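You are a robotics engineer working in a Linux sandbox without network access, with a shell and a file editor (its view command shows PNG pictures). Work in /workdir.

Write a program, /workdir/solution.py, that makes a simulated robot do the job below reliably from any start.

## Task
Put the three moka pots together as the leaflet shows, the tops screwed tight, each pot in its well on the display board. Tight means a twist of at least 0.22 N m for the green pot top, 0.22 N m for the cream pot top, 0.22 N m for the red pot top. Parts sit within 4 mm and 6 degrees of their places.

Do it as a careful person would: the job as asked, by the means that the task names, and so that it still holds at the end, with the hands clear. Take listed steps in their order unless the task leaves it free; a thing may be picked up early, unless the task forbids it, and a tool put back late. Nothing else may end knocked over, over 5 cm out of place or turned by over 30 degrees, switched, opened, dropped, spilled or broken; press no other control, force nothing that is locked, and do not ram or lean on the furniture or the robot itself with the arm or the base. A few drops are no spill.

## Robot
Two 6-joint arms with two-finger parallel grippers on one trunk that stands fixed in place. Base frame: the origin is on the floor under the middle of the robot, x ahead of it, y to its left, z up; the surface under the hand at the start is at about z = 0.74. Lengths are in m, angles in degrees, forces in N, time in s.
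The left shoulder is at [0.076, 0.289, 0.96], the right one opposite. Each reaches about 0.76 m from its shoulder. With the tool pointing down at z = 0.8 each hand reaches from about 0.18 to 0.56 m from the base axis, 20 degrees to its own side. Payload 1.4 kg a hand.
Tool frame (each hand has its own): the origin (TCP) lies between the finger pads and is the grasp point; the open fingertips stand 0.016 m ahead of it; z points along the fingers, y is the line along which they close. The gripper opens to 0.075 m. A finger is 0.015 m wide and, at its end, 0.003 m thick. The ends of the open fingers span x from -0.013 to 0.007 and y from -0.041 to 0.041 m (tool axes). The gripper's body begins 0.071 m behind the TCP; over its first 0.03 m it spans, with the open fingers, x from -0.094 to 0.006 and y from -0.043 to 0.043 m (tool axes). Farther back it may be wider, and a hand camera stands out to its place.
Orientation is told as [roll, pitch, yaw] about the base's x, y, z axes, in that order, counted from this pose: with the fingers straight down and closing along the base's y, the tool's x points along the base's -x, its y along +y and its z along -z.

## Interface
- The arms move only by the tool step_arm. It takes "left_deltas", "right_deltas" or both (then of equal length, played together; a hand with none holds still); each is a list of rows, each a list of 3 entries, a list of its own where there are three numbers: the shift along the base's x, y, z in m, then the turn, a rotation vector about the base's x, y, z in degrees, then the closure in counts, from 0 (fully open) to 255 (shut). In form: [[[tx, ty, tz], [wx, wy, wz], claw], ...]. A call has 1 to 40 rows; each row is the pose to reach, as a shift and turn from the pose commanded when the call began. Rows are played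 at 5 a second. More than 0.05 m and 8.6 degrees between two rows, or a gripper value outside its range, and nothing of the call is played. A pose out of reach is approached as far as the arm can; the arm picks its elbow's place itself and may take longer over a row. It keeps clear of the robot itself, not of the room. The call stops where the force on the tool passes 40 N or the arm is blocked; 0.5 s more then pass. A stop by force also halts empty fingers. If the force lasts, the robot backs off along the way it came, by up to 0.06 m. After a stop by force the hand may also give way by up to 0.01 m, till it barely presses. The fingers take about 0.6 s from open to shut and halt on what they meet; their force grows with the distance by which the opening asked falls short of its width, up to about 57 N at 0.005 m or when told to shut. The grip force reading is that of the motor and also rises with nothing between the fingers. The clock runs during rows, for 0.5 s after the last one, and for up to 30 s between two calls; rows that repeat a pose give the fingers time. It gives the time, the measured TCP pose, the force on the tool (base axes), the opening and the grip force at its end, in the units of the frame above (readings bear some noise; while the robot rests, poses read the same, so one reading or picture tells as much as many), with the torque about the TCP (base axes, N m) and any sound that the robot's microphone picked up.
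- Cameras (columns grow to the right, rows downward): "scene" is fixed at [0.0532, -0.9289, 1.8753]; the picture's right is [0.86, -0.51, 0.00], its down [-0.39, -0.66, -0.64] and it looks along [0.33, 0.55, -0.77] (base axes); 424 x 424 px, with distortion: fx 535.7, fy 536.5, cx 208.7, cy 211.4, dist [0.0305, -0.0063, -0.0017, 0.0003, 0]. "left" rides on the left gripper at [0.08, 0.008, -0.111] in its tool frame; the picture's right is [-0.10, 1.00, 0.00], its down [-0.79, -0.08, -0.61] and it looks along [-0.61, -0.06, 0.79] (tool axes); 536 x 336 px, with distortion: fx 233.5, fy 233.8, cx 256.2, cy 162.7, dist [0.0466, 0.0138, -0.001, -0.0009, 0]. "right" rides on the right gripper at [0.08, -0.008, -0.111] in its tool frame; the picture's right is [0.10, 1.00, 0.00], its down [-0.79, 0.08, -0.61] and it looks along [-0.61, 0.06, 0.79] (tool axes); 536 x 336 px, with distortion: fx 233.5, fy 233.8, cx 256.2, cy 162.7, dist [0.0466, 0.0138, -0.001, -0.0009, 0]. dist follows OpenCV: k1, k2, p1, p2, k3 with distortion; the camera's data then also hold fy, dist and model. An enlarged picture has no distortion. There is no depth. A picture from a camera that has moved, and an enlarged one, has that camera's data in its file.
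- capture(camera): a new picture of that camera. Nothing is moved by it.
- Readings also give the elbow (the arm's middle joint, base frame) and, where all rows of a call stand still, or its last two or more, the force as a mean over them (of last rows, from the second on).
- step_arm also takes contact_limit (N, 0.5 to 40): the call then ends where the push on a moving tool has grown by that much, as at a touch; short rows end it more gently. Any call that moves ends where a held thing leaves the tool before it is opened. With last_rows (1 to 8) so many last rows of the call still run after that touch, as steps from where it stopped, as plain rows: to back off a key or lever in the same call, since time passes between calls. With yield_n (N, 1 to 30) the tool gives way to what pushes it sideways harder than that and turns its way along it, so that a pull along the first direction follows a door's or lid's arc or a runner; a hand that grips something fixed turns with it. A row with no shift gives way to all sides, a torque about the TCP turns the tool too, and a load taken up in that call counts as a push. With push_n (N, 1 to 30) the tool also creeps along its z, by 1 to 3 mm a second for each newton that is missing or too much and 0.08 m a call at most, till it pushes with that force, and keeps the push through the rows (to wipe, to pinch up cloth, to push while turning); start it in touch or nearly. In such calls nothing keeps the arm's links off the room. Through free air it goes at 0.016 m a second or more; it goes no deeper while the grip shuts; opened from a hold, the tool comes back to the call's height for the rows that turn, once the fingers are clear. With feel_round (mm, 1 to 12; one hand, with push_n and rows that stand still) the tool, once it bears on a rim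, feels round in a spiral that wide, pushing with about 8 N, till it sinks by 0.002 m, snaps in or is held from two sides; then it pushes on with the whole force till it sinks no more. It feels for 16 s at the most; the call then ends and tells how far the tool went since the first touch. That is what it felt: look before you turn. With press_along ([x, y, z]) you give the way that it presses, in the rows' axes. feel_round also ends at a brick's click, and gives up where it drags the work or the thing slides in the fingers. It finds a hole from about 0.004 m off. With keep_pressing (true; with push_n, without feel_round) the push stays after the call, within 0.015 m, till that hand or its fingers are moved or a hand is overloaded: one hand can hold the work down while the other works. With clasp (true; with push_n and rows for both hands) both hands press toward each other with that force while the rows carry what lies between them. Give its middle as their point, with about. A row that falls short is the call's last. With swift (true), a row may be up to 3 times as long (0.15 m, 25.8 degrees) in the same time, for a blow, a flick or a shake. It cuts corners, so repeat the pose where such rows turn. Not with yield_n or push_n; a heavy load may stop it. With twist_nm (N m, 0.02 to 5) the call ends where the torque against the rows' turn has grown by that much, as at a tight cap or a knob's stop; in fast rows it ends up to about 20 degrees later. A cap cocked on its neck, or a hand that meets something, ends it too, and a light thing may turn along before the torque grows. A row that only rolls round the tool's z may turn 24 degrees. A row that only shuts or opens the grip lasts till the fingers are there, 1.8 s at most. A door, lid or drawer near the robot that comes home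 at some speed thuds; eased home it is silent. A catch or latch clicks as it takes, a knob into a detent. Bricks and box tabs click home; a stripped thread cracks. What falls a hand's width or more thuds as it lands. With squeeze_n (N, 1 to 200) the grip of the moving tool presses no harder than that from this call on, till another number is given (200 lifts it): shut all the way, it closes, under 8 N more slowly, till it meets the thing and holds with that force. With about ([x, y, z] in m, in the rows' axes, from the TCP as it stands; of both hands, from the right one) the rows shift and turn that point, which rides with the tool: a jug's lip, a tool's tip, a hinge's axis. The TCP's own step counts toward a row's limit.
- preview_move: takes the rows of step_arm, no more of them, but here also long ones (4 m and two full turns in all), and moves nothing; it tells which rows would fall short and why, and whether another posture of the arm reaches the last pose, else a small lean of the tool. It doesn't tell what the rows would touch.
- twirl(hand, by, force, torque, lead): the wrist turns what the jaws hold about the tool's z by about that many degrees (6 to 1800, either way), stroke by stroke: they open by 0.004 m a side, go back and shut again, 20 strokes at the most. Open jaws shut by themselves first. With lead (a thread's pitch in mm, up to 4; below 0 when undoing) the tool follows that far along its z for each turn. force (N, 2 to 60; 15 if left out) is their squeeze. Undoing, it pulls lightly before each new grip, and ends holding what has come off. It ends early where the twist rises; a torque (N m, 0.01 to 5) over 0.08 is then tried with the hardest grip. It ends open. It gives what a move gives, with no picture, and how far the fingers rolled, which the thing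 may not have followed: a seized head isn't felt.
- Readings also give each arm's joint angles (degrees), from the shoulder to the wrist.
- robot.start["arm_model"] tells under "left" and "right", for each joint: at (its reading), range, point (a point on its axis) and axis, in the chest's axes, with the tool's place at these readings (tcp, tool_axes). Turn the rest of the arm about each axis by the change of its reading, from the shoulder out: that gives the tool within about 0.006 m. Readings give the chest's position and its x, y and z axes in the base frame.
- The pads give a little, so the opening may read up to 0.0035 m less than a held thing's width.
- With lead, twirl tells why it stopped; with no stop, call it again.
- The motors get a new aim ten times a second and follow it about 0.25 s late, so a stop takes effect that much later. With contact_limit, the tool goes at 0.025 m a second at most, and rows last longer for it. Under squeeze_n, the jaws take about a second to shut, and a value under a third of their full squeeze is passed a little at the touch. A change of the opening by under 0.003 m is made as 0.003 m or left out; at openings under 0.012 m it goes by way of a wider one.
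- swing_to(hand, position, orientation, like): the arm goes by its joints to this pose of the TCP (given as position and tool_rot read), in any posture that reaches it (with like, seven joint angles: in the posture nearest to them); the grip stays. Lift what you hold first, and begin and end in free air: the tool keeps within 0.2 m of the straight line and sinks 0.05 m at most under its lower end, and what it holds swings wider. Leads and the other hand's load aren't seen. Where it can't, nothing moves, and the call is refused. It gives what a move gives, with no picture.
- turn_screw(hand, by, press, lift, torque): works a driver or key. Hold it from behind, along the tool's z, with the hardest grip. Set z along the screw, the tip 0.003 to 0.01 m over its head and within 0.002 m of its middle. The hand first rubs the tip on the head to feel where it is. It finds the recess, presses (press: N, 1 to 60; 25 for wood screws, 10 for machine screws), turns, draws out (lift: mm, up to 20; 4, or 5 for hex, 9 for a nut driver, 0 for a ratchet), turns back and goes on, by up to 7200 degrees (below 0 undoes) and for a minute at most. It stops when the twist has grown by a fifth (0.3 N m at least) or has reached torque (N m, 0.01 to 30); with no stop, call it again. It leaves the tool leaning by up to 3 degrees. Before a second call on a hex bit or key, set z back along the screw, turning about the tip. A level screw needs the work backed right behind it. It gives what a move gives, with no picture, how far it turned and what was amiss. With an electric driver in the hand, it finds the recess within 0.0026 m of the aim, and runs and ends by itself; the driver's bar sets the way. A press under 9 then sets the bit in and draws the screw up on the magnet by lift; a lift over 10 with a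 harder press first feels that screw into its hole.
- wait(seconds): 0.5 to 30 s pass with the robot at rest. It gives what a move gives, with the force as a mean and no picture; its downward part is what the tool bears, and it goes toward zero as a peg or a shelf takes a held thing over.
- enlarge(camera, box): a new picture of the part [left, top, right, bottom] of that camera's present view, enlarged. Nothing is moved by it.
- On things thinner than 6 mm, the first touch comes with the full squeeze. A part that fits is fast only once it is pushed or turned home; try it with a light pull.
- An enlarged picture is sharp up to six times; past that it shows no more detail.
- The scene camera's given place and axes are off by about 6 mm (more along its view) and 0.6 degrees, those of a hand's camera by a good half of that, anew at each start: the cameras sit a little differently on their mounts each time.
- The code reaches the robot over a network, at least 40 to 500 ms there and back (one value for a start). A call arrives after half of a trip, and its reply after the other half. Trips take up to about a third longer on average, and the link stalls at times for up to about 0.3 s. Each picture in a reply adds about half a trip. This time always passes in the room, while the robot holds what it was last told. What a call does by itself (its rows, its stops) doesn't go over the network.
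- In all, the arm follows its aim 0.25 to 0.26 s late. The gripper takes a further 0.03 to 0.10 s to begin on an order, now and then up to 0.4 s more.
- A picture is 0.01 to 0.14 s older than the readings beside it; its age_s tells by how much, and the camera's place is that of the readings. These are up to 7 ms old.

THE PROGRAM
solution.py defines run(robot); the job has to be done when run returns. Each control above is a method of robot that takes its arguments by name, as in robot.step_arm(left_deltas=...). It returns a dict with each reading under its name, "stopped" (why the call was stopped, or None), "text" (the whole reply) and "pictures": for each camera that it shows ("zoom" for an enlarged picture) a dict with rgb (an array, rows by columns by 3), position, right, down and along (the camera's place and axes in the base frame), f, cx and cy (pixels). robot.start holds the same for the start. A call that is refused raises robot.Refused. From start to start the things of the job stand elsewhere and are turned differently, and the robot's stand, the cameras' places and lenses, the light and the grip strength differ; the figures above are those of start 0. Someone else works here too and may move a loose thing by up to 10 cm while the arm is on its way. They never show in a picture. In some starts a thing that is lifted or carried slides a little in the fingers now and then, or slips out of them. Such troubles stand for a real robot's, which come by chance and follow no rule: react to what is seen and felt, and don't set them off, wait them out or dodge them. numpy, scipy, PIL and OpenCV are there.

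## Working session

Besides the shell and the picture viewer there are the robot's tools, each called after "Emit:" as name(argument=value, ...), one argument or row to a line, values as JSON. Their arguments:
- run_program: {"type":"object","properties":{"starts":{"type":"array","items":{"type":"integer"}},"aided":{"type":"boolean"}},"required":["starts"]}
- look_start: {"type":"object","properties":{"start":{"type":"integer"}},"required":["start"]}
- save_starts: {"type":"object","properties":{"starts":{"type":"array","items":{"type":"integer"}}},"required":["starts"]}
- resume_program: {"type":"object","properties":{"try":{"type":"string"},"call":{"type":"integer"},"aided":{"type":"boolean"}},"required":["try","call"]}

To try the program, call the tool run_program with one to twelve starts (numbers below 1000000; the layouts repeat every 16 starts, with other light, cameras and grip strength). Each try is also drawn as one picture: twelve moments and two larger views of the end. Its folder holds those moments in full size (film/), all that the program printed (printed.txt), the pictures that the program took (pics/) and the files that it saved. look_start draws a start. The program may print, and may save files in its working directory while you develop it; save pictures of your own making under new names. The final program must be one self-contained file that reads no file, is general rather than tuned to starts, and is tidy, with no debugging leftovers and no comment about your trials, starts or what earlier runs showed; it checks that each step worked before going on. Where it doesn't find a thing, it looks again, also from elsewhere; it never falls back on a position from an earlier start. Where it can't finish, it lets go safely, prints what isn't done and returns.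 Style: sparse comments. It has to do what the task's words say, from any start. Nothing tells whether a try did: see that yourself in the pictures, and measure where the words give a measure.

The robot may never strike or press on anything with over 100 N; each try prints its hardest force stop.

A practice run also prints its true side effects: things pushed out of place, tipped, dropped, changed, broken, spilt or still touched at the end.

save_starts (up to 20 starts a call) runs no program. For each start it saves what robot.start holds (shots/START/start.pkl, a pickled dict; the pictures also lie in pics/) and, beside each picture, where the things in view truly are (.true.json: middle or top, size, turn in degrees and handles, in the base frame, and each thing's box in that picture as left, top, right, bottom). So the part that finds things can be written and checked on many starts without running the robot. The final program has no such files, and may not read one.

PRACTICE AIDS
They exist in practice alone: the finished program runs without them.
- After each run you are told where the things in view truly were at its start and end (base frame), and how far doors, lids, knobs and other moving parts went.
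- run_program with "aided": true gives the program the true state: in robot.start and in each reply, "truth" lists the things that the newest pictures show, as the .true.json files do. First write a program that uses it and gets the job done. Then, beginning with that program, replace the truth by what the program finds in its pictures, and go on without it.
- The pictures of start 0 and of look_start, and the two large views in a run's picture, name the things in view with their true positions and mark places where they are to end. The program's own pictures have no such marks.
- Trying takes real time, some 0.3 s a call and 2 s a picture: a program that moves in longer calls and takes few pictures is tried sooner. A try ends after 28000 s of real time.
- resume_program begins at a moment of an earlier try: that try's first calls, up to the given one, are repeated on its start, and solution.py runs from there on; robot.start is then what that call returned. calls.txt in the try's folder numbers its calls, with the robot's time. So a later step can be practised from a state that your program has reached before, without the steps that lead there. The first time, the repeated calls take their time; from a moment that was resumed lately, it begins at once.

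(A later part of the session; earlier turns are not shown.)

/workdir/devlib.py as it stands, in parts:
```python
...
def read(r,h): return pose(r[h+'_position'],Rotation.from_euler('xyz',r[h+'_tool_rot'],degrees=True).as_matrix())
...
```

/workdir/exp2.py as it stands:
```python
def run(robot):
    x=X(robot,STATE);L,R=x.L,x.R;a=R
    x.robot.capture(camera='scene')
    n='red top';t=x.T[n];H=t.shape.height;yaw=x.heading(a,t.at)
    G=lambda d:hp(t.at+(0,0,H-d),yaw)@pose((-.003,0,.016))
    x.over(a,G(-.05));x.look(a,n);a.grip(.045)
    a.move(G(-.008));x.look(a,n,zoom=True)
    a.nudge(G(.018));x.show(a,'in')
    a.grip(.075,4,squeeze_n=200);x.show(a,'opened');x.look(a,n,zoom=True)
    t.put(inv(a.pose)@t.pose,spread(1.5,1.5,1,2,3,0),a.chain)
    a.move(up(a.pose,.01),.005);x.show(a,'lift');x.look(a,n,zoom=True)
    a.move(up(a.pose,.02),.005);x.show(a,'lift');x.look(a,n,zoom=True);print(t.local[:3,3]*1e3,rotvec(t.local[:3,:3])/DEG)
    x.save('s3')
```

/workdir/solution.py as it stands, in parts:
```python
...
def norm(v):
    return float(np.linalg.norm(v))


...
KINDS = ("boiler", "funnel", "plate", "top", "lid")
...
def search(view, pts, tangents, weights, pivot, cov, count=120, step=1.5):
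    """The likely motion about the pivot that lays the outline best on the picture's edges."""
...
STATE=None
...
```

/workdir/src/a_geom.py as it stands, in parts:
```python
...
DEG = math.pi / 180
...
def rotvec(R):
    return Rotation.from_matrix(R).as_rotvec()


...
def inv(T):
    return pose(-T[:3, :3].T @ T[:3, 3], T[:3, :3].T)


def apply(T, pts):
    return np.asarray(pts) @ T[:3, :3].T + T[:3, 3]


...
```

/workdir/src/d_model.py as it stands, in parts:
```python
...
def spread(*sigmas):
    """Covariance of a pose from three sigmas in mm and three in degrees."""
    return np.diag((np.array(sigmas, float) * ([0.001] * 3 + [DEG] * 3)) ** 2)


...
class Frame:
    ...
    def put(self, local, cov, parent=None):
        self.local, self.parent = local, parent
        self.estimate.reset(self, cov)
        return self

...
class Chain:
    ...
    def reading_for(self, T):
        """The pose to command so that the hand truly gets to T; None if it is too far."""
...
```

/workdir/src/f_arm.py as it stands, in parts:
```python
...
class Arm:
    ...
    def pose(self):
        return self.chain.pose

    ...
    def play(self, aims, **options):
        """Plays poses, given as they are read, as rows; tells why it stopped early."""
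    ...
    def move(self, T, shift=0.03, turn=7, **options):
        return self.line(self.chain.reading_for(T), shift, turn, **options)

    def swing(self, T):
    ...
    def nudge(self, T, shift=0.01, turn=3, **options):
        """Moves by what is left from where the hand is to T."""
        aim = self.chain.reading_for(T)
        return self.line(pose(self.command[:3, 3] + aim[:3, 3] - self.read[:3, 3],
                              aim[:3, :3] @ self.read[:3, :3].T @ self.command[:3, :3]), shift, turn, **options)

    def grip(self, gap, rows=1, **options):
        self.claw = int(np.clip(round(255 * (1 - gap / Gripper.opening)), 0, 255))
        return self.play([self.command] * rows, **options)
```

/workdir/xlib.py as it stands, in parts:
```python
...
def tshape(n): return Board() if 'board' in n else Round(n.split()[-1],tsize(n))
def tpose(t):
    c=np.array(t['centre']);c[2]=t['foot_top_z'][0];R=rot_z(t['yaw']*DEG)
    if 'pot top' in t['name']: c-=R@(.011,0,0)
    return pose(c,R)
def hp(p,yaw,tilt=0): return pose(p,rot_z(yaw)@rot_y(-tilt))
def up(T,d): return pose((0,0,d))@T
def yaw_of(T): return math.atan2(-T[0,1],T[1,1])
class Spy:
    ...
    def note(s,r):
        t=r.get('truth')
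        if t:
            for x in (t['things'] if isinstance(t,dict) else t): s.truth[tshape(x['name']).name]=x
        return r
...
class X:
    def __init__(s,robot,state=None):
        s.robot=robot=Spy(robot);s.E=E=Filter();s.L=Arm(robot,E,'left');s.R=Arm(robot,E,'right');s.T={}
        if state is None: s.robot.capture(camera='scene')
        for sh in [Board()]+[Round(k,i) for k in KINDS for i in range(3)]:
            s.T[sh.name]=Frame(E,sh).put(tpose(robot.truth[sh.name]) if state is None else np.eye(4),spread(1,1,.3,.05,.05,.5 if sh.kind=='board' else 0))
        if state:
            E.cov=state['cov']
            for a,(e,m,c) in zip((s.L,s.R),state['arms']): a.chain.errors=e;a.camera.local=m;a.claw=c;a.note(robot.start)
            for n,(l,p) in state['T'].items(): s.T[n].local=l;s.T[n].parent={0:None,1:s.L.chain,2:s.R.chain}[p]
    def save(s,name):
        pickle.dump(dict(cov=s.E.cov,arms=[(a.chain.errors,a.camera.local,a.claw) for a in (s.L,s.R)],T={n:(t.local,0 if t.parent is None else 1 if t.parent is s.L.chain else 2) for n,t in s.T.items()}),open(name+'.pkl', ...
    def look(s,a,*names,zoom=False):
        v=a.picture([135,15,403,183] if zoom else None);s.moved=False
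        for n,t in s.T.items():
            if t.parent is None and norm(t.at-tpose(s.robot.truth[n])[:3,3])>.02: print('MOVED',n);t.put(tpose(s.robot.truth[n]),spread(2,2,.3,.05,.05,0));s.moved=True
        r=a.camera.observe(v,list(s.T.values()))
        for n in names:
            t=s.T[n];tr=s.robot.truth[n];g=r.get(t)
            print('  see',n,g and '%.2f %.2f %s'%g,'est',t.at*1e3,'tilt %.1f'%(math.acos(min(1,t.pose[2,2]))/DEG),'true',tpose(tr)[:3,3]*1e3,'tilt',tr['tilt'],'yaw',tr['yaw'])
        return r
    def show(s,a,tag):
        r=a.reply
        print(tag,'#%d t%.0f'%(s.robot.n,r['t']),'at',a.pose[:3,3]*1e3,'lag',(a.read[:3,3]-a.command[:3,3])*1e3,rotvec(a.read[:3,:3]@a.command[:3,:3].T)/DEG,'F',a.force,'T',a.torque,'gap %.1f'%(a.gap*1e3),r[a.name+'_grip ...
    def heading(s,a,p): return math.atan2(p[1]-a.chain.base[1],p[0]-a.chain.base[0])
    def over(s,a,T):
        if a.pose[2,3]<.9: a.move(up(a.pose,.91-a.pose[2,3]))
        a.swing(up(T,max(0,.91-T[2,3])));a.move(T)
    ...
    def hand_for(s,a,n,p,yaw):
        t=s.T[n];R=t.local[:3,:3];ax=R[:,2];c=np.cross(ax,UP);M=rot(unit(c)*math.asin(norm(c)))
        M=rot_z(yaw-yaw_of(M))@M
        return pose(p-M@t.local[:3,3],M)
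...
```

Emit:
resume_program(
  try="010_start7",
  call=148,
  aided=true,
)

```text
start 7: the program crashed; ended at 163 s after 0 calls; force stops 0; side effects: none; picture: runs/011_start7/film.png
truly, at the start (base frame, m): beech display board middle [0.275, -0.072, 0.749], turned -94.0 degrees; small boiler middle [0.43, 0.15, 0.766], turned -70.0 degrees; small coffee funnel middle [0.479, -0.171, 0.768], turned -99.0 degrees; small filter plate middle [0.431, -0.001, 0.762], turned -99.0 degrees; green pot lid middle [0.257, -0.494, 0.754], turned 106.0 degrees; medium boiler middle [0.344, 0.286, 0.77], turned 150.0 degrees; medium coffee funnel middle [0.536, 0.084, 0.766], turned 102.0 degrees; medium filter plate middle [0.418, -0.08, 0.762], turned -99.0 degrees; cream pot lid middle [0.301, 0.397, 0.754], turned 118.0 degrees; large boiler middle [0.473, 0.315, 0.774], turned 108.0 degrees; large coffee funnel middle [0.541, 0.167, 0.77], turned -164.0 degrees; large filter plate middle [0.406, -0.159, 0.762], turned -99.0 degrees; red pot lid middle [0.441, 0.436, 0.754], turned 72.0 degrees; green pot top middle [0.394, -0.516, 0.773], turned -111.0 degrees; cream pot top middle [0.308, -0.375, 0.777], turned -180.0 degrees; red pot top middle [0.465, -0.3, 0.781], turned -1.0 degrees
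truly, at the end (base frame, m): beech display board middle [0.275, -0.072, 0.749], turned -94.0 degrees; small boiler middle [0.43, 0.15, 0.766], turned -70.0 degrees; small coffee funnel middle [0.479, -0.171, 0.768], turned -99.0 degrees; small filter plate middle [0.431, -0.001, 0.762], turned -99.0 degrees; medium boiler middle [0.28, -0.067, 0.782], turned 93.0 degrees; medium coffee funnel middle [0.281, -0.067, 0.787], turned 70.0 degrees; medium filter plate middle [0.282, -0.068, 0.814], turned -87.0 degrees; cream pot lid middle [0.301, 0.397, 0.754], turned 118.0 degrees; large boiler middle [0.271, -0.203, 0.786], turned 37.0 degrees; large coffee funnel middle [0.271, -0.203, 0.791], turned 146.0 degrees; large filter plate middle [0.272, -0.203, 0.822], turned -99.0 degrees; red pot lid middle [0.441, 0.436, 0.754], turned 72.0 degrees; green pot top middle [0.394, -0.516, 0.773], turned -111.0 degrees; cream pot top middle [0.308, -0.375, 0.777], turned -180.0 degrees; red pot top middle [0.465, -0.3, 0.781], turned -1.0 degrees; beech parts rack middle [0.449, -0.085, 0.75], turned -99.0 degrees
Traceback (most recent call last):
  File "solution.py", line 792, in run
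    x=X(robot,STATE);L,R=x.L,x.R;a=R
  File "solution.py", line 734, in __init__
    s.robot=robot=Spy(robot);s.E=E=Filter();s.L=Arm(robot,E,'left');s.R=Arm(robot,E,'right');s.T={}
                                                ~~~^^^^^^^^^^^^^^^^
  File "solution.py", line 647, in __init__
    self.mount = inv(self.read) @ View(robot.start["pictures"][name]).given
                                       ~~~~~~~~~~~~~~~~~~~~~~~^^^^^^
KeyError: 'left'
```

```bash
cd /workdir && cat > embed.py <<'E'
import sys,pickle,base64,zlib,re
import numpy as np
f=sys.argv[1];S=pickle.load(open(f,'rb'))
st=pickle.load(open('/workdir/shots/%s/start.pkl'%re.search(r'start(\d+)',f).group(1),'rb'))
for p in st['pictures'].values(): p['rgb']=np.zeros((8,8,3),np.uint8)
st.pop('truth',None);S['start']=st
print('import base64,zlib\nSTATE=pickle.loads(zlib.decompress(base64.b64decode(%r)))'%base64.b64encode(zlib.compress(pickle.dumps(S))))
E
cat > mk.sh <<'E'
#!/bin/bash
# mk.sh exp.py [state.pkl]
cd /workdir; (cat src/[a-f]_*.py xlib.py; if [ -n "$2" ]; then python embed.py $2; else echo STATE=None; fi; cat "$1") > solution.py
E
python - <<'E'
s=open('/workdir/xlib.py').read()
s=s.replace("s.robot=robot=Spy(robot);s.E=E","s.robot=robot=Spy(robot)\n        if state: robot.start=state['start'];now=robot.wait(seconds=.5);robot.capture(camera='scene')\n        s.E=E")
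s=s.replace("a.note(robot.start)","a.note(now);a.command=a.read")
s=s.replace("for x in (t['things'] if isinstance(t,dict) else t): s.truth[tshape(x['name']).name]=x","for x in (t['things'] if isinstance(t,dict) else t): s.truth[tshape(x['name']).name if x['name'].split()[-1] in KINDS+('board',) else x['name']]=x")
s=s.replace("if t.parent is None and norm(t.at","if n in s.robot.truth and t.parent is None and norm(t.at")
open('/workdir/xlib.py','w').write(s)
E
./mk.sh exp2.py runs/010_start7/s2.pkl
```

```text
(no output)
```

Emit:
resume_program(
  try="010_start7",
  call=148,
  aided=true,
)

```text
start 7: the program ran to its end; ended at 182 s after 17 calls; force stops 0; side effects: mo large top is still touched; picture: runs/012_start7/film.png
truly, at the start (base frame, m): beech display board middle [0.275, -0.072, 0.749], turned -94.0 degrees; small boiler middle [0.43, 0.15, 0.766], turned -70.0 degrees; small coffee funnel middle [0.479, -0.171, 0.768], turned -99.0 degrees; small filter plate middle [0.431, -0.001, 0.762], turned -99.0 degrees; green pot lid middle [0.257, -0.494, 0.754], turned 106.0 degrees; medium boiler middle [0.344, 0.286, 0.77], turned 150.0 degrees; medium coffee funnel middle [0.536, 0.084, 0.766], turned 102.0 degrees; medium filter plate middle [0.418, -0.08, 0.762], turned -99.0 degrees; cream pot lid middle [0.301, 0.397, 0.754], turned 118.0 degrees; large boiler middle [0.473, 0.315, 0.774], turned 108.0 degrees; large coffee funnel middle [0.541, 0.167, 0.77], turned -164.0 degrees; large filter plate middle [0.406, -0.159, 0.762], turned -99.0 degrees; red pot lid middle [0.441, 0.436, 0.754], turned 72.0 degrees; green pot top middle [0.394, -0.516, 0.773], turned -111.0 degrees; cream pot top middle [0.308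, -0.375, 0.777], turned -180.0 degrees; red pot top middle [0.465, -0.3, 0.781], turned -1.0 degrees
truly, at the end (base frame, m): beech display board middle [0.275, -0.072, 0.749], turned -94.0 degrees; small boiler middle [0.43, 0.15, 0.766], turned -70.0 degrees; small coffee funnel middle [0.479, -0.171, 0.768], turned -99.0 degrees; small filter plate middle [0.431, -0.001, 0.762], turned -99.0 degrees; green pot lid middle [0.257, -0.494, 0.754], turned 106.0 degrees; medium boiler middle [0.28, -0.067, 0.782], turned 93.0 degrees; medium filter plate middle [0.282, -0.068, 0.814], turned -87.0 degrees; cream pot lid middle [0.301, 0.397, 0.754], turned 118.0 degrees; large boiler middle [0.271, -0.203, 0.786], turned 37.0 degrees; large filter plate middle [0.272, -0.203, 0.822], turned -99.0 degrees; red pot lid middle [0.441, 0.436, 0.754], turned 72.0 degrees; green pot top middle [0.394, -0.516, 0.773], turned -111.0 degrees; cream pot top middle [0.308, -0.375, 0.777], turned -180.0 degrees; red pot top middle [0.468, -0.3, 0.806], turned -1.0 degrees; beech parts rack middle [0.449, -0.085, 0.75], turned -99.0 degrees; moka pot leaflet middle [0.686, -0.102, 0.873], turned -90.0 degrees
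  see red top 0.60 1.00 True est [ 454.3  -298.26  739.99] tilt 0.0 true [ 454.   -299.81  740.  ] tilt 0 yaw -1.0
  see red top 0.74 0.87 True est [ 454.27 -298.14  740.02] tilt 0.0 true [ 454.   -299.81  740.  ] tilt 0 yaw -1.0
in #11 t173 at [ 451.56 -298.48  820.26] lag [ 0.43 -0.24  2.98] [0.05 0.2  0.08] F [-0.7  0.5  2.4] T [-0.02  0.02  0.04] gap 45.5 0.0 
opened #12 t179 at [ 451.37 -297.98  819.76] lag [0.23 0.26 2.48] [0.05 0.2  0.18] F [0.3 0.8 2.8] T [-0.11 -0.19 -0.02] gap 48.6 0.0 
  see red top 0.74 0.63 True est [ 454.32 -298.19  739.98] tilt 0.0 true [ 454.   -299.81  740.  ] tilt 0 yaw -1.0
lift #14 t181 at [ 452.06 -298.45  827.82] lag [ 0.64 -0.11 -2.05] [ 0.05  0.1  -0.09] F [ 1.8 -0.1 -3.9] T [-0.05  0.01  0.02] gap 48.6 0.0 
  see red top 0.75 0.63 True est [ 455.19 -298.64  747.52] tilt 0.3 true [ 456.   -299.81  747.  ] tilt 0 yaw -1.0
lift #16 t182 at [ 452.73 -298.24  845.48] lag [ 0.46  0.36 -2.11] [0.05 0.05 0.07] F [-0.2 -0.5 -4.9] T [-0.01  0.   -0.01] gap 48.6 0.0 
  see red top 0.75 0.63 True est [ 455.91 -298.49  765.01] tilt 0.2 true [ 457.   -299.81  765.  ] tilt 0 yaw -1.0
[  3.27  -0.07 -80.09] [-0.09  0.03 -1.19]
SAVED s3 call 17
```

```bash
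cd /workdir && cat > exp3.py <<'E'
def state(x,a,n,b,tag):
    x.robot.enlarge(camera=a.name,box=[135,0,403,168]);T=x.robot.truth
    print(tag,'#%d'%x.robot.n,'yaw %.1f'%(yaw_of(a.pose)/DEG),'z %.1f'%(a.pose[2,3]*1e3),'lag',(a.read[:3,3]-a.command[:3,3])*1e3,'%.1f'%(rotvec(a.read[:3,:3]@a.command[:3,:3].T)[2]/DEG),'F',a.force,'Tz',a.torque[2],'gap %.1f'%(a.gap*1e3),'top',T[n]['yaw'],T[n]['tilt'],T[n]['foot_top_z'][0],'boiler',T[b]['yaw'],a.reply['stopped'] or '',a.reply.get('sound',''))
def run(robot):
    x=X(robot,STATE);L,R=x.L,x.R;a=R
    n='red top';b='large boiler';t=x.T[n];H=t.shape.height;yaw=x.heading(a,t.at)
    G=lambda d:hp(t.at+(0,0,H-d),yaw)@pose((-.007,0,.016))
    x.over(a,G(-.05));x.look(a,n);a.grip(.045)
    a.move(G(-.008));x.look(a,n,zoom=True)
    a.nudge(G(.018));a.grip(.075,1,squeeze_n=200);x.show(a,'opened')
    t.put(inv(a.pose)@t.pose,spread(1.5,1.5,1,2,3,0),a.chain)
    a.move(up(a.pose,.12),.015);x.look(a,n,zoom=True);print(t.local[:3,3]*1e3,rotvec(t.local[:3,:3])/DEG)
    P=lambda:apply(x.T[b].pose,(0,0,x.T[b].shape.height));yaw=x.heading(a,P())+100*DEG
    G=lambda d,y=0:x.hand_for(a,n,P()+(0,0,d),yaw+y*DEG)
    a.swing(G(.04));x.look(a,n,b);a.move(G(.012));x.look(a,n,b);a.nudge(G(.010));x.save('s3')
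    for d in (.004,0,-.003,-.006,-.009):
        a.move(G(d),.002);state(x,a,n,b,'down %.0f'%(d*1e3))
        if a.force[2]>9: break
    for y in range(20,201,20):
        a.play([G(d,-y+k) for k in (15,10,5,0)]);state(x,a,n,b,'turn %d'%y)
    x.save('s4')
    print({k:v for k,v in x.robot.truth.items() if 'rack' in k or 'leaf' in k})
E
./mk.sh exp3.py runs/010_start7/s2.pkl
```

```text
(no output)
```

Emit:
resume_program(
  try="010_start7",
  call=148,
  aided=true,
)

```text
start 7: the program ran to its end; ended at 209 s after 48 calls; force stops 0; side effects: mo large top is still touched; picture: runs/013_start7/film.png
truly, at the start (base frame, m): beech display board middle [0.275, -0.072, 0.749], turned -94.0 degrees; small boiler middle [0.43, 0.15, 0.766], turned -70.0 degrees; small coffee funnel middle [0.479, -0.171, 0.768], turned -99.0 degrees; small filter plate middle [0.431, -0.001, 0.762], turned -99.0 degrees; green pot lid middle [0.257, -0.494, 0.754], turned 106.0 degrees; medium boiler middle [0.344, 0.286, 0.77], turned 150.0 degrees; medium coffee funnel middle [0.536, 0.084, 0.766], turned 102.0 degrees; medium filter plate middle [0.418, -0.08, 0.762], turned -99.0 degrees; cream pot lid middle [0.301, 0.397, 0.754], turned 118.0 degrees; large boiler middle [0.473, 0.315, 0.774], turned 108.0 degrees; large coffee funnel middle [0.541, 0.167, 0.77], turned -164.0 degrees; large filter plate middle [0.406, -0.159, 0.762], turned -99.0 degrees; red pot lid middle [0.441, 0.436, 0.754], turned 72.0 degrees; green pot top middle [0.394, -0.516, 0.773], turned -111.0 degrees; cream pot top middle [0.308, -0.375, 0.777], turned -180.0 degrees; red pot top middle [0.465, -0.3, 0.781], turned -1.0 degrees
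truly, at the end (base frame, m): beech display board middle [0.275, -0.072, 0.749], turned -94.0 degrees; small boiler middle [0.43, 0.15, 0.766], turned -70.0 degrees; small coffee funnel middle [0.479, -0.171, 0.768], turned -99.0 degrees; small filter plate middle [0.431, -0.001, 0.762], turned -99.0 degrees; medium boiler middle [0.28, -0.067, 0.782], turned 93.0 degrees; medium filter plate middle [0.282, -0.068, 0.814], turned -87.0 degrees; cream pot lid middle [0.301, 0.397, 0.754], turned 118.0 degrees; large boiler middle [0.27, -0.204, 0.786], turned 37.0 degrees; red pot lid middle [0.441, 0.436, 0.754], turned 72.0 degrees; green pot top middle [0.394, -0.516, 0.773], turned -111.0 degrees; cream pot top middle [0.308, -0.375, 0.777], turned -180.0 degrees; red pot top middle [0.273, -0.215, 0.856], turned -74.0 degrees; beech parts rack middle [0.449, -0.085, 0.75], turned -99.0 degrees; moka pot leaflet middle [0.686, -0.102, 0.873], turned -90.0 degrees
e [ 271. -203.  752.] tilt 0 yaw 37.0
  see red top 0.61 0.70 True est [ 270.58 -201.14  832.69] tilt 0.2 true [ 270.99 -202.23  832.  ] tilt 0 yaw 123.0
  see large boiler 0.69 0.17 False est [ 271.35 -202.81  751.78] tilt 0.3 true [ 271. -203.  752.] tilt 0 yaw 37.0
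SAVED s3 call 18
down 4 #20 yaw 124.8 z 904.3 lag [-0.18  0.25  1.22] 0.0 F [ 0.7 -1.4  0.2] Tz 0.01 gap 52.2 top 123.0 0 0.825 boiler 37.0  
down 0 #22 yaw 124.9 z 900.2 lag [-0.72  0.53  1.04] 0.1 F [ 0.5 -0.5  0.9] Tz 0.02 gap 52.2 top 124.0 0 0.82 boiler 37.0  
down -3 #24 yaw 124.8 z 897.3 lag [-0.59  0.21  1.16] 0.0 F [-0.2 -0.8  1.7] Tz 0.03 gap 52.5 top 124.0 0 0.817 boiler 37.0  
down -6 #26 yaw 124.9 z 895.6 lag [-0.75  0.3   2.47] 0.1 F [1.9 0.7 8.5] Tz 0.06 gap 52.5 top 124.0 0 0.816 boiler 37.0  
down -9 #28 yaw 124.9 z 895.2 lag [-0.51 -0.12  5.09] 0.1 F [ 2.1 -0.1 14.9] Tz 0.1 gap 52.5 top 124.0 0 0.816 boiler 37.0  
turn 20 #30 yaw 106.8 z 895.0 lag [ 0.87 -5.46  5.05] 0.7 F [-1.8 -0.1 10.8] Tz 0.07 gap 52.5 top 106.0 1 0.816 boiler 37.0  
turn 40 #32 yaw 86.9 z 894.8 lag [ 0.61 -4.97  4.95] 0.8 F [-0.6 -1.  10.1] Tz 0.06 gap 52.5 top 86.0 0 0.816 boiler 37.0  
turn 60 #34 yaw 66.8 z 894.7 lag [ 0.14 -5.5   4.65] 0.7 F [-0.9 -0.6 10.7] Tz 0.05 gap 52.5 top 66.0 0 0.816 boiler 37.0  
turn 80 #36 yaw 46.7 z 894.5 lag [ 0.08 -4.75  4.25] 0.6 F [0.2 0.2 8. ] Tz 0.02 gap 52.5 top 46.0 0 0.816 boiler 37.0  
turn 100 #38 yaw 26.7 z 894.3 lag [-0.05 -4.54  3.65] 0.6 F [ 0.  -0.4  8.9] Tz 0.04 gap 52.5 top 26.0 0 0.815 boiler 37.0  
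turn 120 #40 yaw 7.0 z 894.5 lag [ 0.19 -4.7   3.35] 0.9 F [-1.6 -0.4  7.7] Tz 0.1 gap 52.5 top 6.0 0 0.815 boiler 37.0  
turn 140 #42 yaw -13.4 z 894.5 lag [ 0.22 -4.82  2.75] 0.5 F [3.6 1.5 6.6] Tz 0.1 gap 52.5 top -14.0 1 0.815 boiler 37.0  
turn 160 #44 yaw -33.4 z 894.6 lag [ 0.06 -4.29  2.25] 0.5 F [3.4 0.7 7.5] Tz 0.09 gap 52.5 top -34.0 1 0.815 boiler 37.0  
turn 180 #46 yaw -53.2 z 894.5 lag [-0.34 -4.42  1.65] 0.6 F [ 4.4 -0.5  8.7] Tz 0.09 gap 52.5 top -55.0 1 0.814 boiler 37.0  
turn 200 #48 yaw -73.3 z 894.5 lag [-0.25 -5.    1.25] 0.5 F [3.5 1.1 4.6] Tz 0.06 gap 52.5 top -74.0 1 0.814 boiler 37.0  
SAVED s4 call 48
{'beech parts rack': {'name': 'beech parts rack', 'centre': [0.449, -0.085, 0.75], 'size': [0.25, 0.125, 0.02], 'yaw': -99.0, 'tilt': 0, 'foot_top_z': [0.74, 0.76]}, 'moka pot leaflet': {'name': 'moka pot leaflet', 'centre': [0.686, -0.102, 0.873], 'size': [0.42, 0.193, 0.265], 'yaw': -90.0, 'tilt': 0, 'foot_top_z': [0.74, 1.005]}}
```

```bash
cd /workdir && head -22 runs/013_start7/printed.txt | cut -c1-200
```

```text
  see red top 0.61 1.00 True est [ 454.27 -298.25  739.98] tilt 0.0 true [ 454.   -299.81  740.  ] tilt 0 yaw -1.0
  see red top 0.76 0.84 True est [ 454.26 -298.22  740.  ] tilt 0.0 true [ 454.   -299.81  740.  ] tilt 0 yaw -1.0
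opened #11 t178 at [ 446.72 -297.87  819.3 ] lag [0.01 0.27 1.79] [ 0.12 -0.05  0.13] F [ 1.6 -0.3  3.1] T [ 0.09  0.03 -0.01] gap 52.2 0.1 
  see red top 0.78 0.54 True est [ 455.73 -298.22  858.54] tilt 0.2 true [ 456.   -298.81  858.  ] tilt 0 yaw -1.0
[  7.44  -0.3  -79.4 ] [-0.07  0.13 -1.21]
  see red top 0.60 0.70 True est [ 268.07 -203.49  859.2 ] tilt 0.5 true [ 268.99 -204.23  859.  ] tilt 1 yaw 123.0
  see large boiler 0.69 0.26 True est [ 271.35 -202.83  751.79] tilt 0.3 true [ 271. -203.  752.] tilt 0 yaw 37.0
  see red top 0.61 0.70 True est [ 270.58 -201.14  832.69] tilt 0.2 true [ 270.99 -202.23  832.  ] tilt 0 yaw 123.0
  see large boiler 0.69 0.17 False est [ 271.35 -202.81  751.78] tilt 0.3 true [ 271. -203.  752.] tilt 0 yaw 37.0
SAVED s3 call 18
down 4 #20 yaw 124.8 z 904.3 lag [-0.18  0.25  1.22] 0.0 F [ 0.7 -1.4  0.2] Tz 0.01 gap 52.2 top 123.0 0 0.825 boiler 37.0  
down 0 #22 yaw 124.9 z 900.2 lag [-0.72  0.53  1.04] 0.1 F [ 0.5 -0.5  0.9] Tz 0.02 gap 52.2 top 124.0 0 0.82 boiler 37.0  
down -3 #24 yaw 124.8 z 897.3 lag [-0.59  0.21  1.16] 0.0 F [-0.2 -0.8  1.7] Tz 0.03 gap 52.5 top 124.0 0 0.817 boiler 37.0  
down -6 #26 yaw 124.9 z 895.6 lag [-0.75  0.3   2.47] 0.1 F [1.9 0.7 8.5] Tz 0.06 gap 52.5 top 124.0 0 0.816 boiler 37.0  
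down -9 #28 yaw 124.9 z 895.2 lag [-0.51 -0.12  5.09] 0.1 F [ 2.1 -0.1 14.9] Tz 0.1 gap 52.5 top 124.0 0 0.816 boiler 37.0  
turn 20 #30 yaw 106.8 z 895.0 lag [ 0.87 -5.46  5.05] 0.7 F [-1.8 -0.1 10.8] Tz 0.07 gap 52.5 top 106.0 1 0.816 boiler 37.0  
turn 40 #32 yaw 86.9 z 894.8 lag [ 0.61 -4.97  4.95] 0.8 F [-0.6 -1.  10.1] Tz 0.06 gap 52.5 top 86.0 0 0.816 boiler 37.0  
turn 60 #34 yaw 66.8 z 894.7 lag [ 0.14 -5.5   4.65] 0.7 F [-0.9 -0.6 10.7] Tz 0.05 gap 52.5 top 66.0 0 0.816 boiler 37.0  
turn 80 #36 yaw 46.7 z 894.5 lag [ 0.08 -4.75  4.25] 0.6 F [0.2 0.2 8. ] Tz 0.02 gap 52.5 top 46.0 0 0.816 boiler 37.0  
turn 100 #38 yaw 26.7 z 894.3 lag [-0.05 -4.54  3.65] 0.6 F [ 0.  -0.4  8.9] Tz 0.04 gap 52.5 top 26.0 0 0.815 boiler 37.0  
turn 120 #40 yaw 7.0 z 894.5 lag [ 0.19 -4.7   3.35] 0.9 F [-1.6 -0.4  7.7] Tz 0.1 gap 52.5 top 6.0 0 0.815 boiler 37.0  
turn 140 #42 yaw -13.4 z 894.5 lag [ 0.22 -4.82  2.75] 0.5 F [3.6 1.5 6.6] Tz 0.1 gap 52.5 top -14.0 1 0.815 boiler 37.0  
```

```bash
cd /workdir && tail -3 runs/013_start7/calls.txt; head -3 runs/013_start7/calls.txt; cat > exp4.py <<'E'
def state(x,a,n,b,tag):
    x.robot.enlarge(camera=a.name,box=[135,0,403,168]);T=x.robot.truth
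    print(tag,'#%d'%x.robot.n,'yaw %.1f'%(yaw_of(a.pose)/DEG),'z %.1f'%(a.pose[2,3]*1e3),'lag',(a.read[:3,3]-a.command[:3,3])*1e3,'%.1f'%(rotvec(a.read[:3,:3]@a.command[:3,:3].T)[2]/DEG),'F',a.force,'Tz',a.torque[2],'gap %.1f'%(a.gap*1e3),'top',T[n]['yaw'],T[n]['tilt'],T[n]['foot_top_z'][0],'boiler',T[b]['yaw'],a.reply['stopped'] or '',a.reply.get('sound',''))
def run(robot):
    x=X(robot,STATE);L,R=x.L,x.R;a=R
    n='red top';b='large boiler';t=x.T[n]
    P=lambda:apply(x.T[b].pose,(0,0,x.T[b].shape.height));yaw=x.heading(a,P())+100*DEG
    G=lambda d,y=0:a.chain.reading_for(x.hand_for(a,n,P()+(0,0,d),yaw+y*DEG))
    for stroke in range(3):
        d=(t.at-P())[2]
        a.grip(.042);a.play([G(d,y) for y in range(-192,1,8)]);a.grip(.075);state(x,a,n,b,'regrip')
        for y in range(20,201,20):
            d=(t.at-P())[2]-.005
            a.play([G(d,-y+k) for k in (15,10,5,0)]);state(x,a,n,b,'turn %d'%y)
            if abs(x.robot.truth[b]['yaw']-37)>3 or abs(a.torque[2])>.5: x.save('s5');print(a.reply['text']);return
E
./mk.sh exp4.py runs/013_start7/s4.pkl
```

```text
194 207.2 s enlarge
195 208.6 s step_arm
196 208.7 s enlarge
1 0.1 s capture
2 0.2 s capture
3 1.9 s capture
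```

Emit:
resume_program(
  try="013_start7",
  call=196,
  aided=true,
)

```text
start 7: the program ran to its end; ended at 233 s after 20 calls; force stops 0; side effects: mo large top is still touched; picture: runs/014_start7/film.png
truly, at the start (base frame, m): beech display board middle [0.275, -0.072, 0.749], turned -94.0 degrees; small boiler middle [0.43, 0.15, 0.766], turned -70.0 degrees; small coffee funnel middle [0.479, -0.171, 0.768], turned -99.0 degrees; small filter plate middle [0.431, -0.001, 0.762], turned -99.0 degrees; green pot lid middle [0.257, -0.494, 0.754], turned 106.0 degrees; medium boiler middle [0.344, 0.286, 0.77], turned 150.0 degrees; medium coffee funnel middle [0.536, 0.084, 0.766], turned 102.0 degrees; medium filter plate middle [0.418, -0.08, 0.762], turned -99.0 degrees; cream pot lid middle [0.301, 0.397, 0.754], turned 118.0 degrees; large boiler middle [0.473, 0.315, 0.774], turned 108.0 degrees; large coffee funnel middle [0.541, 0.167, 0.77], turned -164.0 degrees; large filter plate middle [0.406, -0.159, 0.762], turned -99.0 degrees; red pot lid middle [0.441, 0.436, 0.754], turned 72.0 degrees; green pot top middle [0.394, -0.516, 0.773], turned -111.0 degrees; cream pot top middle [0.308, -0.375, 0.777], turned -180.0 degrees; red pot top middle [0.465, -0.3, 0.781], turned -1.0 degrees
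truly, at the end (base frame, m): beech display board middle [0.275, -0.072, 0.749], turned -94.0 degrees; small boiler middle [0.43, 0.15, 0.766], turned -70.0 degrees; small coffee funnel middle [0.479, -0.171, 0.768], turned -99.0 degrees; small filter plate middle [0.431, -0.001, 0.762], turned -99.0 degrees; green pot lid middle [0.257, -0.494, 0.754], turned 106.0 degrees; medium boiler middle [0.28, -0.067, 0.782], turned 93.0 degrees; medium coffee funnel middle [0.281, -0.067, 0.787], turned 70.0 degrees; medium filter plate middle [0.282, -0.068, 0.814], turned -87.0 degrees; cream pot lid middle [0.301, 0.397, 0.754], turned 118.0 degrees; large boiler middle [0.269, -0.202, 0.786], turned 33.0 degrees; red pot lid middle [0.441, 0.436, 0.754], turned 72.0 degrees; green pot top middle [0.394, -0.516, 0.773], turned -111.0 degrees; cream pot top middle [0.308, -0.375, 0.777], turned -180.0 degrees; red pot top middle [0.261, -0.196, 0.855], turned 147.0 degrees; beech parts rack middle [0.449, -0.085, 0.75], turned -99.0 degrees; moka pot leaflet middle [0.686, -0.102, 0.873], turned -90.0 degrees
regrip #6 yaw 124.1 z 894.6 lag [-1.07  2.6   0.21] -0.6 F [ 1.  -0.9  1.1] Tz 0.0 gap 51.1 top -74.0 0 0.815 boiler 37.0  
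turn 20 #8 yaw 105.1 z 893.5 lag [-0.72  1.78  4.4 ] 0.4 F [-1.4 -0.7 15.1] Tz 0.03 gap 51.1 top -93.0 0 0.814 boiler 37.0  
turn 40 #10 yaw 85.2 z 893.3 lag [-0.88  1.75  5.28] 0.5 F [ 0.   0.8 18.2] Tz 0.05 gap 51.1 top -113.0 0 0.814 boiler 36.0  
turn 60 #12 yaw 65.3 z 893.5 lag [-1.08  2.1   5.72] 0.6 F [ 0.9 -0.3 18.1] Tz 0.03 gap 51.1 top -133.0 1 0.814 boiler 36.0  
turn 80 #14 yaw 45.4 z 893.1 lag [-0.88  2.36  5.07] 0.7 F [ 2.7  0.  18. ] Tz -0.02 gap 51.1 top -153.0 0 0.814 boiler 35.0  
turn 100 #16 yaw 25.3 z 892.9 lag [-0.75  2.85  5.12] 0.5 F [ 3.4 -3.1 19.2] Tz 0.06 gap 51.1 top -173.0 1 0.814 boiler 35.0  
turn 120 #18 yaw 5.4 z 892.7 lag [-0.61  2.99  5.04] 0.6 F [ 3.8 -1.4 19.9] Tz 0.0 gap 51.1 top 167.0 1 0.813 boiler 34.0  
turn 140 #20 yaw -14.5 z 892.5 lag [0.07 3.04 5.12] 0.7 F [-0.8 -3.3 19.4] Tz 0.03 gap 51.1 top 147.0 1 0.813 boiler 33.0  
SAVED s5 call 20
t: 232.7
left_position: [0.1407, 0.4322, 0.9949]
left_tool_rot: [-0.9, 0.2, 57.3]
left_contact_force: [1.6, 2.0, 1.8]
left_torque: [0.02, 0.0, 0.01]
left_finger_gap: 0.0749
left_gripper_force: 0.2
left_joint angles: [-59.1, -15.7, 0.0, 114.7, 81.2, 89.1, -1.8]
left_elbow: [0.0341, 0.2559, 1.214]
right_position: [0.2641, -0.2003, 0.891]
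right_tool_rot: [-1.8, 1.7, -15.8]
right_contact_force: [-0.8, -3.3, 19.4]
right_torque: [0.3, -0.63, 0.03]
right_finger_gap: 0.0511
right_gripper_force: 0.1
right_joint angles: [19.9, 3.8, 0.0, 121.8, 56.9, 90.4, 35.7]
right_elbow: [0.095, -0.2869, 1.2229]
right joints allow a turn about the tool's z of: [80.0, -170.0]
chest position: [-0.0, 0.0001, 0.96]
chest axes: [[1.0, 0.0, 0.0002], [0.0, 1.0, 0.0], [-0.0002, 0.0, 1.0]]
```

```bash
cd /workdir && grep -E '^(turn|regrip)' runs/014_start7/printed.txt | cut -c1-200
```

```text
regrip #6 yaw 124.1 z 894.6 lag [-1.07  2.6   0.21] -0.6 F [ 1.  -0.9  1.1] Tz 0.0 gap 51.1 top -74.0 0 0.815 boiler 37.0  
turn 20 #8 yaw 105.1 z 893.5 lag [-0.72  1.78  4.4 ] 0.4 F [-1.4 -0.7 15.1] Tz 0.03 gap 51.1 top -93.0 0 0.814 boiler 37.0  
turn 40 #10 yaw 85.2 z 893.3 lag [-0.88  1.75  5.28] 0.5 F [ 0.   0.8 18.2] Tz 0.05 gap 51.1 top -113.0 0 0.814 boiler 36.0  
turn 60 #12 yaw 65.3 z 893.5 lag [-1.08  2.1   5.72] 0.6 F [ 0.9 -0.3 18.1] Tz 0.03 gap 51.1 top -133.0 1 0.814 boiler 36.0  
turn 80 #14 yaw 45.4 z 893.1 lag [-0.88  2.36  5.07] 0.7 F [ 2.7  0.  18. ] Tz -0.02 gap 51.1 top -153.0 0 0.814 boiler 35.0  
turn 100 #16 yaw 25.3 z 892.9 lag [-0.75  2.85  5.12] 0.5 F [ 3.4 -3.1 19.2] Tz 0.06 gap 51.1 top -173.0 1 0.814 boiler 35.0  
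turn 120 #18 yaw 5.4 z 892.7 lag [-0.61  2.99  5.04] 0.6 F [ 3.8 -1.4 19.9] Tz 0.0 gap 51.1 top 167.0 1 0.813 boiler 34.0  
turn 140 #20 yaw -14.5 z 892.5 lag [0.07 3.04 5.12] 0.7 F [-0.8 -3.3 19.4] Tz 0.03 gap 51.1 top 147.0 1 0.813 boiler 33.0  
```

```bash
cd /workdir && sed -i "s/abs(x.robot.truth\[b\]\['yaw'\]-37)>3 /abs(x.robot.truth[b]['yaw']-37)>70 /; s/;print(a.reply\['text'\])//" exp4.py && sed -i "s/a.grip(.042);/x.save('s5_%d'%stroke);a.grip(.042);/" exp4.py && ./mk.sh exp4.py runs/013_start7/s4.pkl
```

```text
(no output)
```

Emit:
resume_program(
  try="013_start7",
  call=196,
  aided=true,
)

```text
start 7: the program ran to its end; ended at 293 s after 74 calls; force stops 0; side effects: mo large top is still touched; picture: runs/015_start7/film.png
truly, at the start (base frame, m): beech display board middle [0.275, -0.072, 0.749], turned -94.0 degrees; small boiler middle [0.43, 0.15, 0.766], turned -70.0 degrees; small coffee funnel middle [0.479, -0.171, 0.768], turned -99.0 degrees; small filter plate middle [0.431, -0.001, 0.762], turned -99.0 degrees; green pot lid middle [0.257, -0.494, 0.754], turned 106.0 degrees; medium boiler middle [0.344, 0.286, 0.77], turned 150.0 degrees; medium coffee funnel middle [0.536, 0.084, 0.766], turned 102.0 degrees; medium filter plate middle [0.418, -0.08, 0.762], turned -99.0 degrees; cream pot lid middle [0.301, 0.397, 0.754], turned 118.0 degrees; large boiler middle [0.473, 0.315, 0.774], turned 108.0 degrees; large coffee funnel middle [0.541, 0.167, 0.77], turned -164.0 degrees; large filter plate middle [0.406, -0.159, 0.762], turned -99.0 degrees; red pot lid middle [0.441, 0.436, 0.754], turned 72.0 degrees; green pot top middle [0.394, -0.516, 0.773], turned -111.0 degrees; cream pot top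 middle [0.308, -0.375, 0.777], turned -180.0 degrees; red pot top middle [0.465, -0.3, 0.781], turned -1.0 degrees
truly, at the end (base frame, m): beech display board middle [0.275, -0.072, 0.749], turned -94.0 degrees; small boiler middle [0.43, 0.15, 0.766], turned -70.0 degrees; small coffee funnel middle [0.479, -0.171, 0.768], turned -99.0 degrees; small filter plate middle [0.431, -0.001, 0.762], turned -99.0 degrees; medium boiler middle [0.28, -0.066, 0.782], turned 93.0 degrees; medium filter plate middle [0.282, -0.067, 0.814], turned -87.0 degrees; cream pot lid middle [0.301, 0.397, 0.754], turned 118.0 degrees; large boiler middle [0.27, -0.2, 0.786], turned -8.0 degrees; red pot lid middle [0.441, 0.436, 0.754], turned 72.0 degrees; green pot top middle [0.394, -0.516, 0.773], turned -111.0 degrees; cream pot top middle [0.308, -0.375, 0.777], turned -180.0 degrees; red pot top middle [0.277, -0.192, 0.851], turned 50.0 degrees; beech parts rack middle [0.449, -0.085, 0.75], turned -99.0 degrees; moka pot leaflet middle [0.686, -0.102, 0.873], turned -90.0 degrees
 890.9 lag [-1.05  2.43  5.2 ] 0.2 F [-0.9 -1.7 19.1] Tz 0.06 gap 51.4 top 48.0 0 0.812 boiler 34.0  
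turn 60 #36 yaw 65.1 z 890.6 lag [-0.95  2.39  5.09] 0.4 F [-0.5 -0.5 18.2] Tz 0.05 gap 51.4 top 28.0 0 0.812 boiler 33.0  
turn 80 #38 yaw 45.0 z 890.6 lag [-0.74  2.94  5.34] 0.3 F [ 0.4 -0.8 19.1] Tz 0.05 gap 51.4 top 8.0 0 0.812 boiler 33.0  
turn 100 #40 yaw 25.2 z 890.2 lag [-0.72  3.64  4.98] 0.4 F [-0.8 -1.2 15.6] Tz 0.05 gap 51.4 top -12.0 0 0.812 boiler 33.0  
turn 120 #42 yaw 5.4 z 890.2 lag [-0.58  3.87  5.21] 0.6 F [ 0.  -2.5 16.9] Tz 0.06 gap 51.4 top -32.0 0 0.812 boiler 33.0  
turn 140 #44 yaw -14.6 z 890.0 lag [0.1  3.63 5.02] 0.6 F [-0.3 -2.6 17.7] Tz 0.09 gap 51.4 top -52.0 0 0.812 boiler 33.0  
turn 160 #46 yaw -34.5 z 889.8 lag [-0.13  4.04  4.97] 0.7 F [ 0.  -2.1 19.2] Tz 0.03 gap 51.4 top -72.0 0 0.812 boiler 33.0  
turn 180 #48 yaw -54.6 z 889.7 lag [0.18 3.55 4.98] 0.6 F [ 0.1 -2.8 19.9] Tz 0.05 gap 51.4 top -92.0 0 0.811 boiler 33.0  
turn 200 #50 yaw -74.6 z 889.3 lag [0.38 3.38 4.69] 0.6 F [-0.5 -4.7 20.2] Tz 0.08 gap 51.4 top -112.0 0 0.811 boiler 33.0  
SAVED s5_2 call 50
regrip #54 yaw 124.0 z 889.3 lag [-1.09  2.57  0.48] -0.7 F [ 0.6  0.  -0.2] Tz -0.04 gap 50.0 top -113.0 1 0.811 boiler 33.0  
turn 20 #56 yaw 104.6 z 888.3 lag [-1.15  1.84  4.45] -0.1 F [-1.9 -0.9 14.3] Tz 0.09 gap 50.0 top -132.0 0 0.811 boiler 33.0  
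turn 40 #58 yaw 84.9 z 887.9 lag [-1.52  2.92  5.04] 0.1 F [ 1.1 -0.1 17.3] Tz 0.1 gap 50.0 top -152.0 1 0.811 boiler 33.0  
turn 60 #60 yaw 64.9 z 887.8 lag [-1.21  2.37  5.31] 0.2 F [-0.7 -0.6 15.9] Tz 0.01 gap 50.0 top -172.0 0 0.811 boiler 33.0  
turn 80 #62 yaw 44.9 z 887.3 lag [-1.31  3.53  4.87] 0.2 F [-2.6 -1.7 18.5] Tz 0.08 gap 50.0 top 168.0 0 0.811 boiler 32.0  
turn 100 #64 yaw 25.0 z 887.3 lag [-1.18  3.71  5.29] 0.2 F [ 1.6 -0.8 19.5] Tz 0.06 gap 50.0 top 148.0 0 0.81 boiler 32.0  
turn 120 #66 yaw 5.2 z 886.9 lag [-0.74  4.06  4.92] 0.4 F [ 0.4 -1.9 18.4] Tz 0.07 gap 50.0 top 128.0 0 0.81 boiler 32.0  
turn 140 #68 yaw -14.3 z 886.5 lag [-0.56  4.    4.83] 0.9 F [-0.2 -2.  20.1] Tz 0.11 gap 50.0 top 108.0 0 0.81 boiler 32.0  
turn 160 #70 yaw -32.0 z 886.5 lag [-0.69  2.82  5.17] 3.2 F [ 0.2 -2.  21.3] Tz 0.42 gap 50.0 top 91.0 0 0.81 boiler 31.0  
turn 180 #72 yaw -51.9 z 886.3 lag [-0.78  3.43  4.92] 3.3 F [-0.1 -1.4 21.2] Tz 0.5 gap 50.0 top 71.0 0 0.81 boiler 12.0  
turn 200 #74 yaw -72.3 z 885.5 lag [-1.47  3.66  4.34] 2.9 F [-0.5 -3.8 21.3] Tz 0.43 gap 50.0 top 50.0 0 0.81 boiler -8.0
```

```bash
cd /workdir && grep -E '^(turn|regrip|SAVED)' runs/015_start7/printed.txt | cut -c1-200 | tail -n +9 | head -n -9
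```

```text
turn 140 #20 yaw -14.7 z 893.6 lag [-1.44  2.85  5.38] 0.5 F [ 1.2 -3.2 18.7] Tz 0.03 gap 52.5 top 146.0 1 0.813 boiler 33.0  
turn 160 #22 yaw -34.7 z 893.4 lag [-1.28  2.77  5.  ] 0.5 F [ 2.8 -3.8 17.7] Tz 0.07 gap 52.5 top 126.0 1 0.813 boiler 33.0  
turn 180 #24 yaw -54.7 z 893.3 lag [-1.17  2.87  4.99] 0.5 F [ 1.9 -5.5 19.4] Tz 0.02 gap 52.5 top 106.0 1 0.813 boiler 33.0  
turn 200 #26 yaw -74.8 z 892.8 lag [-0.97  3.1   4.59] 0.4 F [-0.1 -4.9 19.5] Tz 0.06 gap 52.5 top 86.0 1 0.812 boiler 33.0  
SAVED s5_1 call 26
regrip #30 yaw 124.0 z 892.4 lag [-1.04  3.09  0.08] -0.7 F [ 0.6 -2.4  1.5] Tz 0.01 gap 51.4 top 87.0 0 0.813 boiler 34.0  
turn 20 #32 yaw 105.0 z 891.1 lag [-1.39  1.96  4.18] 0.3 F [-1.6  0.  17.6] Tz 0.07 gap 51.4 top 68.0 0 0.813 boiler 34.0  
turn 40 #34 yaw 85.0 z 890.9 lag [-1.05  2.43  5.2 ] 0.2 F [-0.9 -1.7 19.1] Tz 0.06 gap 51.4 top 48.0 0 0.812 boiler 34.0  
turn 60 #36 yaw 65.1 z 890.6 lag [-0.95  2.39  5.09] 0.4 F [-0.5 -0.5 18.2] Tz 0.05 gap 51.4 top 28.0 0 0.812 boiler 33.0  
turn 80 #38 yaw 45.0 z 890.6 lag [-0.74  2.94  5.34] 0.3 F [ 0.4 -0.8 19.1] Tz 0.05 gap 51.4 top 8.0 0 0.812 boiler 33.0  
turn 100 #40 yaw 25.2 z 890.2 lag [-0.72  3.64  4.98] 0.4 F [-0.8 -1.2 15.6] Tz 0.05 gap 51.4 top -12.0 0 0.812 boiler 33.0  
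turn 120 #42 yaw 5.4 z 890.2 lag [-0.58  3.87  5.21] 0.6 F [ 0.  -2.5 16.9] Tz 0.06 gap 51.4 top -32.0 0 0.812 boiler 33.0  
turn 140 #44 yaw -14.6 z 890.0 lag [0.1  3.63 5.02] 0.6 F [-0.3 -2.6 17.7] Tz 0.09 gap 51.4 top -52.0 0 0.812 boiler 33.0  
turn 160 #46 yaw -34.5 z 889.8 lag [-0.13  4.04  4.97] 0.7 F [ 0.  -2.1 19.2] Tz 0.03 gap 51.4 top -72.0 0 0.812 boiler 33.0  
turn 180 #48 yaw -54.6 z 889.7 lag [0.18 3.55 4.98] 0.6 F [ 0.1 -2.8 19.9] Tz 0.05 gap 51.4 top -92.0 0 0.811 boiler 33.0  
turn 200 #50 yaw -74.6 z 889.3 lag [0.38 3.38 4.69] 0.6 F [-0.5 -4.7 20.2] Tz 0.08 gap 51.4 top -112.0 0 0.811 boiler 33.0  
SAVED s5_2 call 50
regrip #54 yaw 124.0 z 889.3 lag [-1.09  2.57  0.48] -0.7 F [ 0.6  0.  -0.2] Tz -0.04 gap 50.0 top -113.0 1 0.811 boiler 33.0  
turn 20 #56 yaw 104.6 z 888.3 lag [-1.15  1.84  4.45] -0.1 F [-1.9 -0.9 14.3] Tz 0.09 gap 50.0 top -132.0 0 0.811 boiler 33.0  
```

View /workdir/runs/015_start7/film.png

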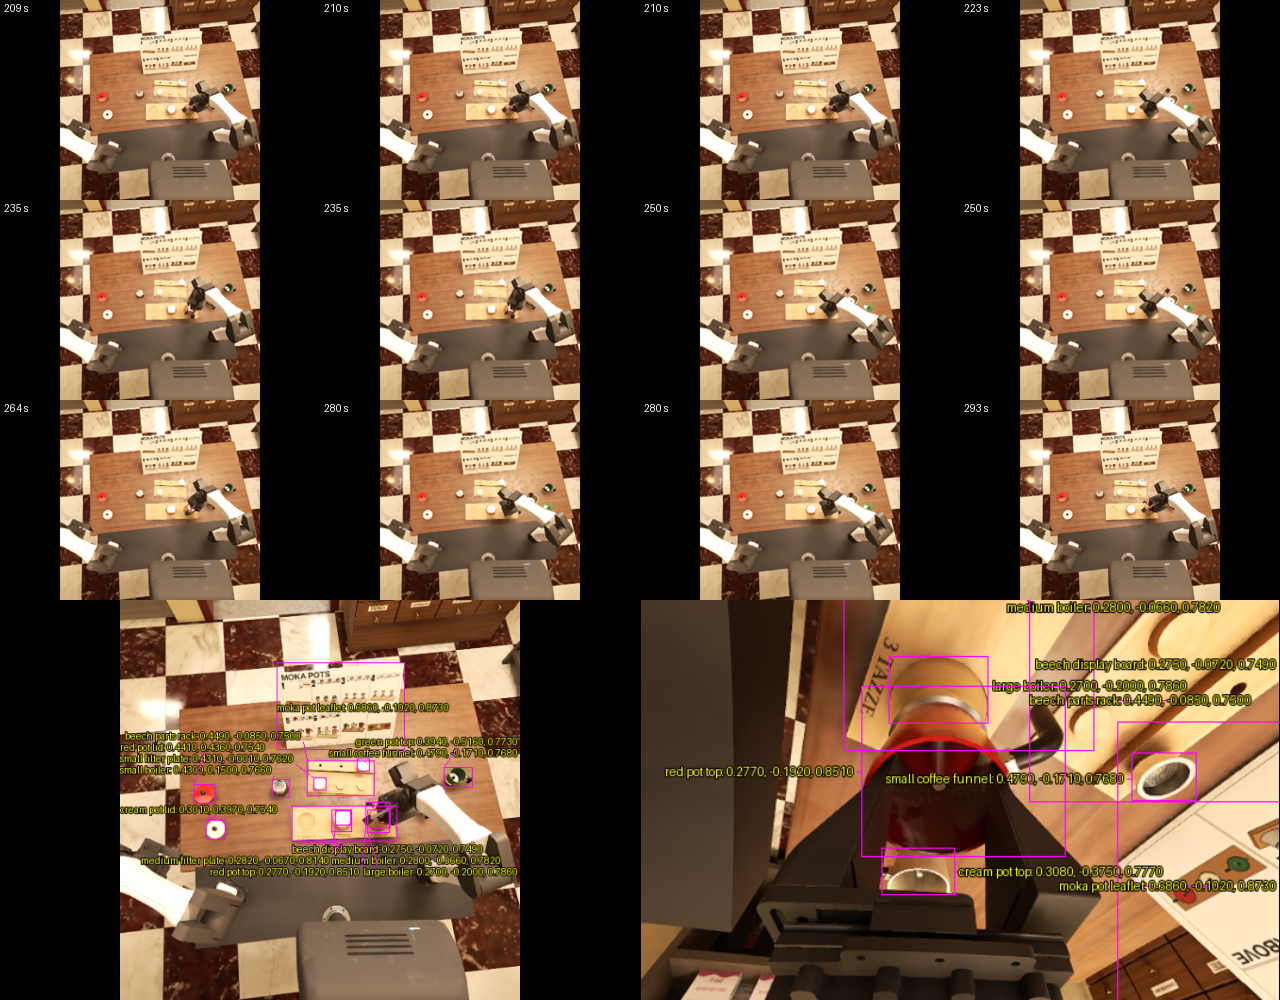

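```bash
cd /workdir && ls runs/003_start0/pics runs/002_start9/pics | grep png | tr '\n' ' '; ls tmp
```

```text
000_left.png 000_right.png 000_scene.png 001_zoom.png 002_zoom.png 003_zoom.png 004_zoom.png 005_zoom.png 000_left.png 000_right.png 000_scene.png a.png
b.png
cal_004_start0.pkl
cal_004_start7.pkl
cal_004_start9.pkl
meas1.pkl
scenes0.png
scenes1.png
scenes2.png
scenes3.png
scenes_rest.png
```

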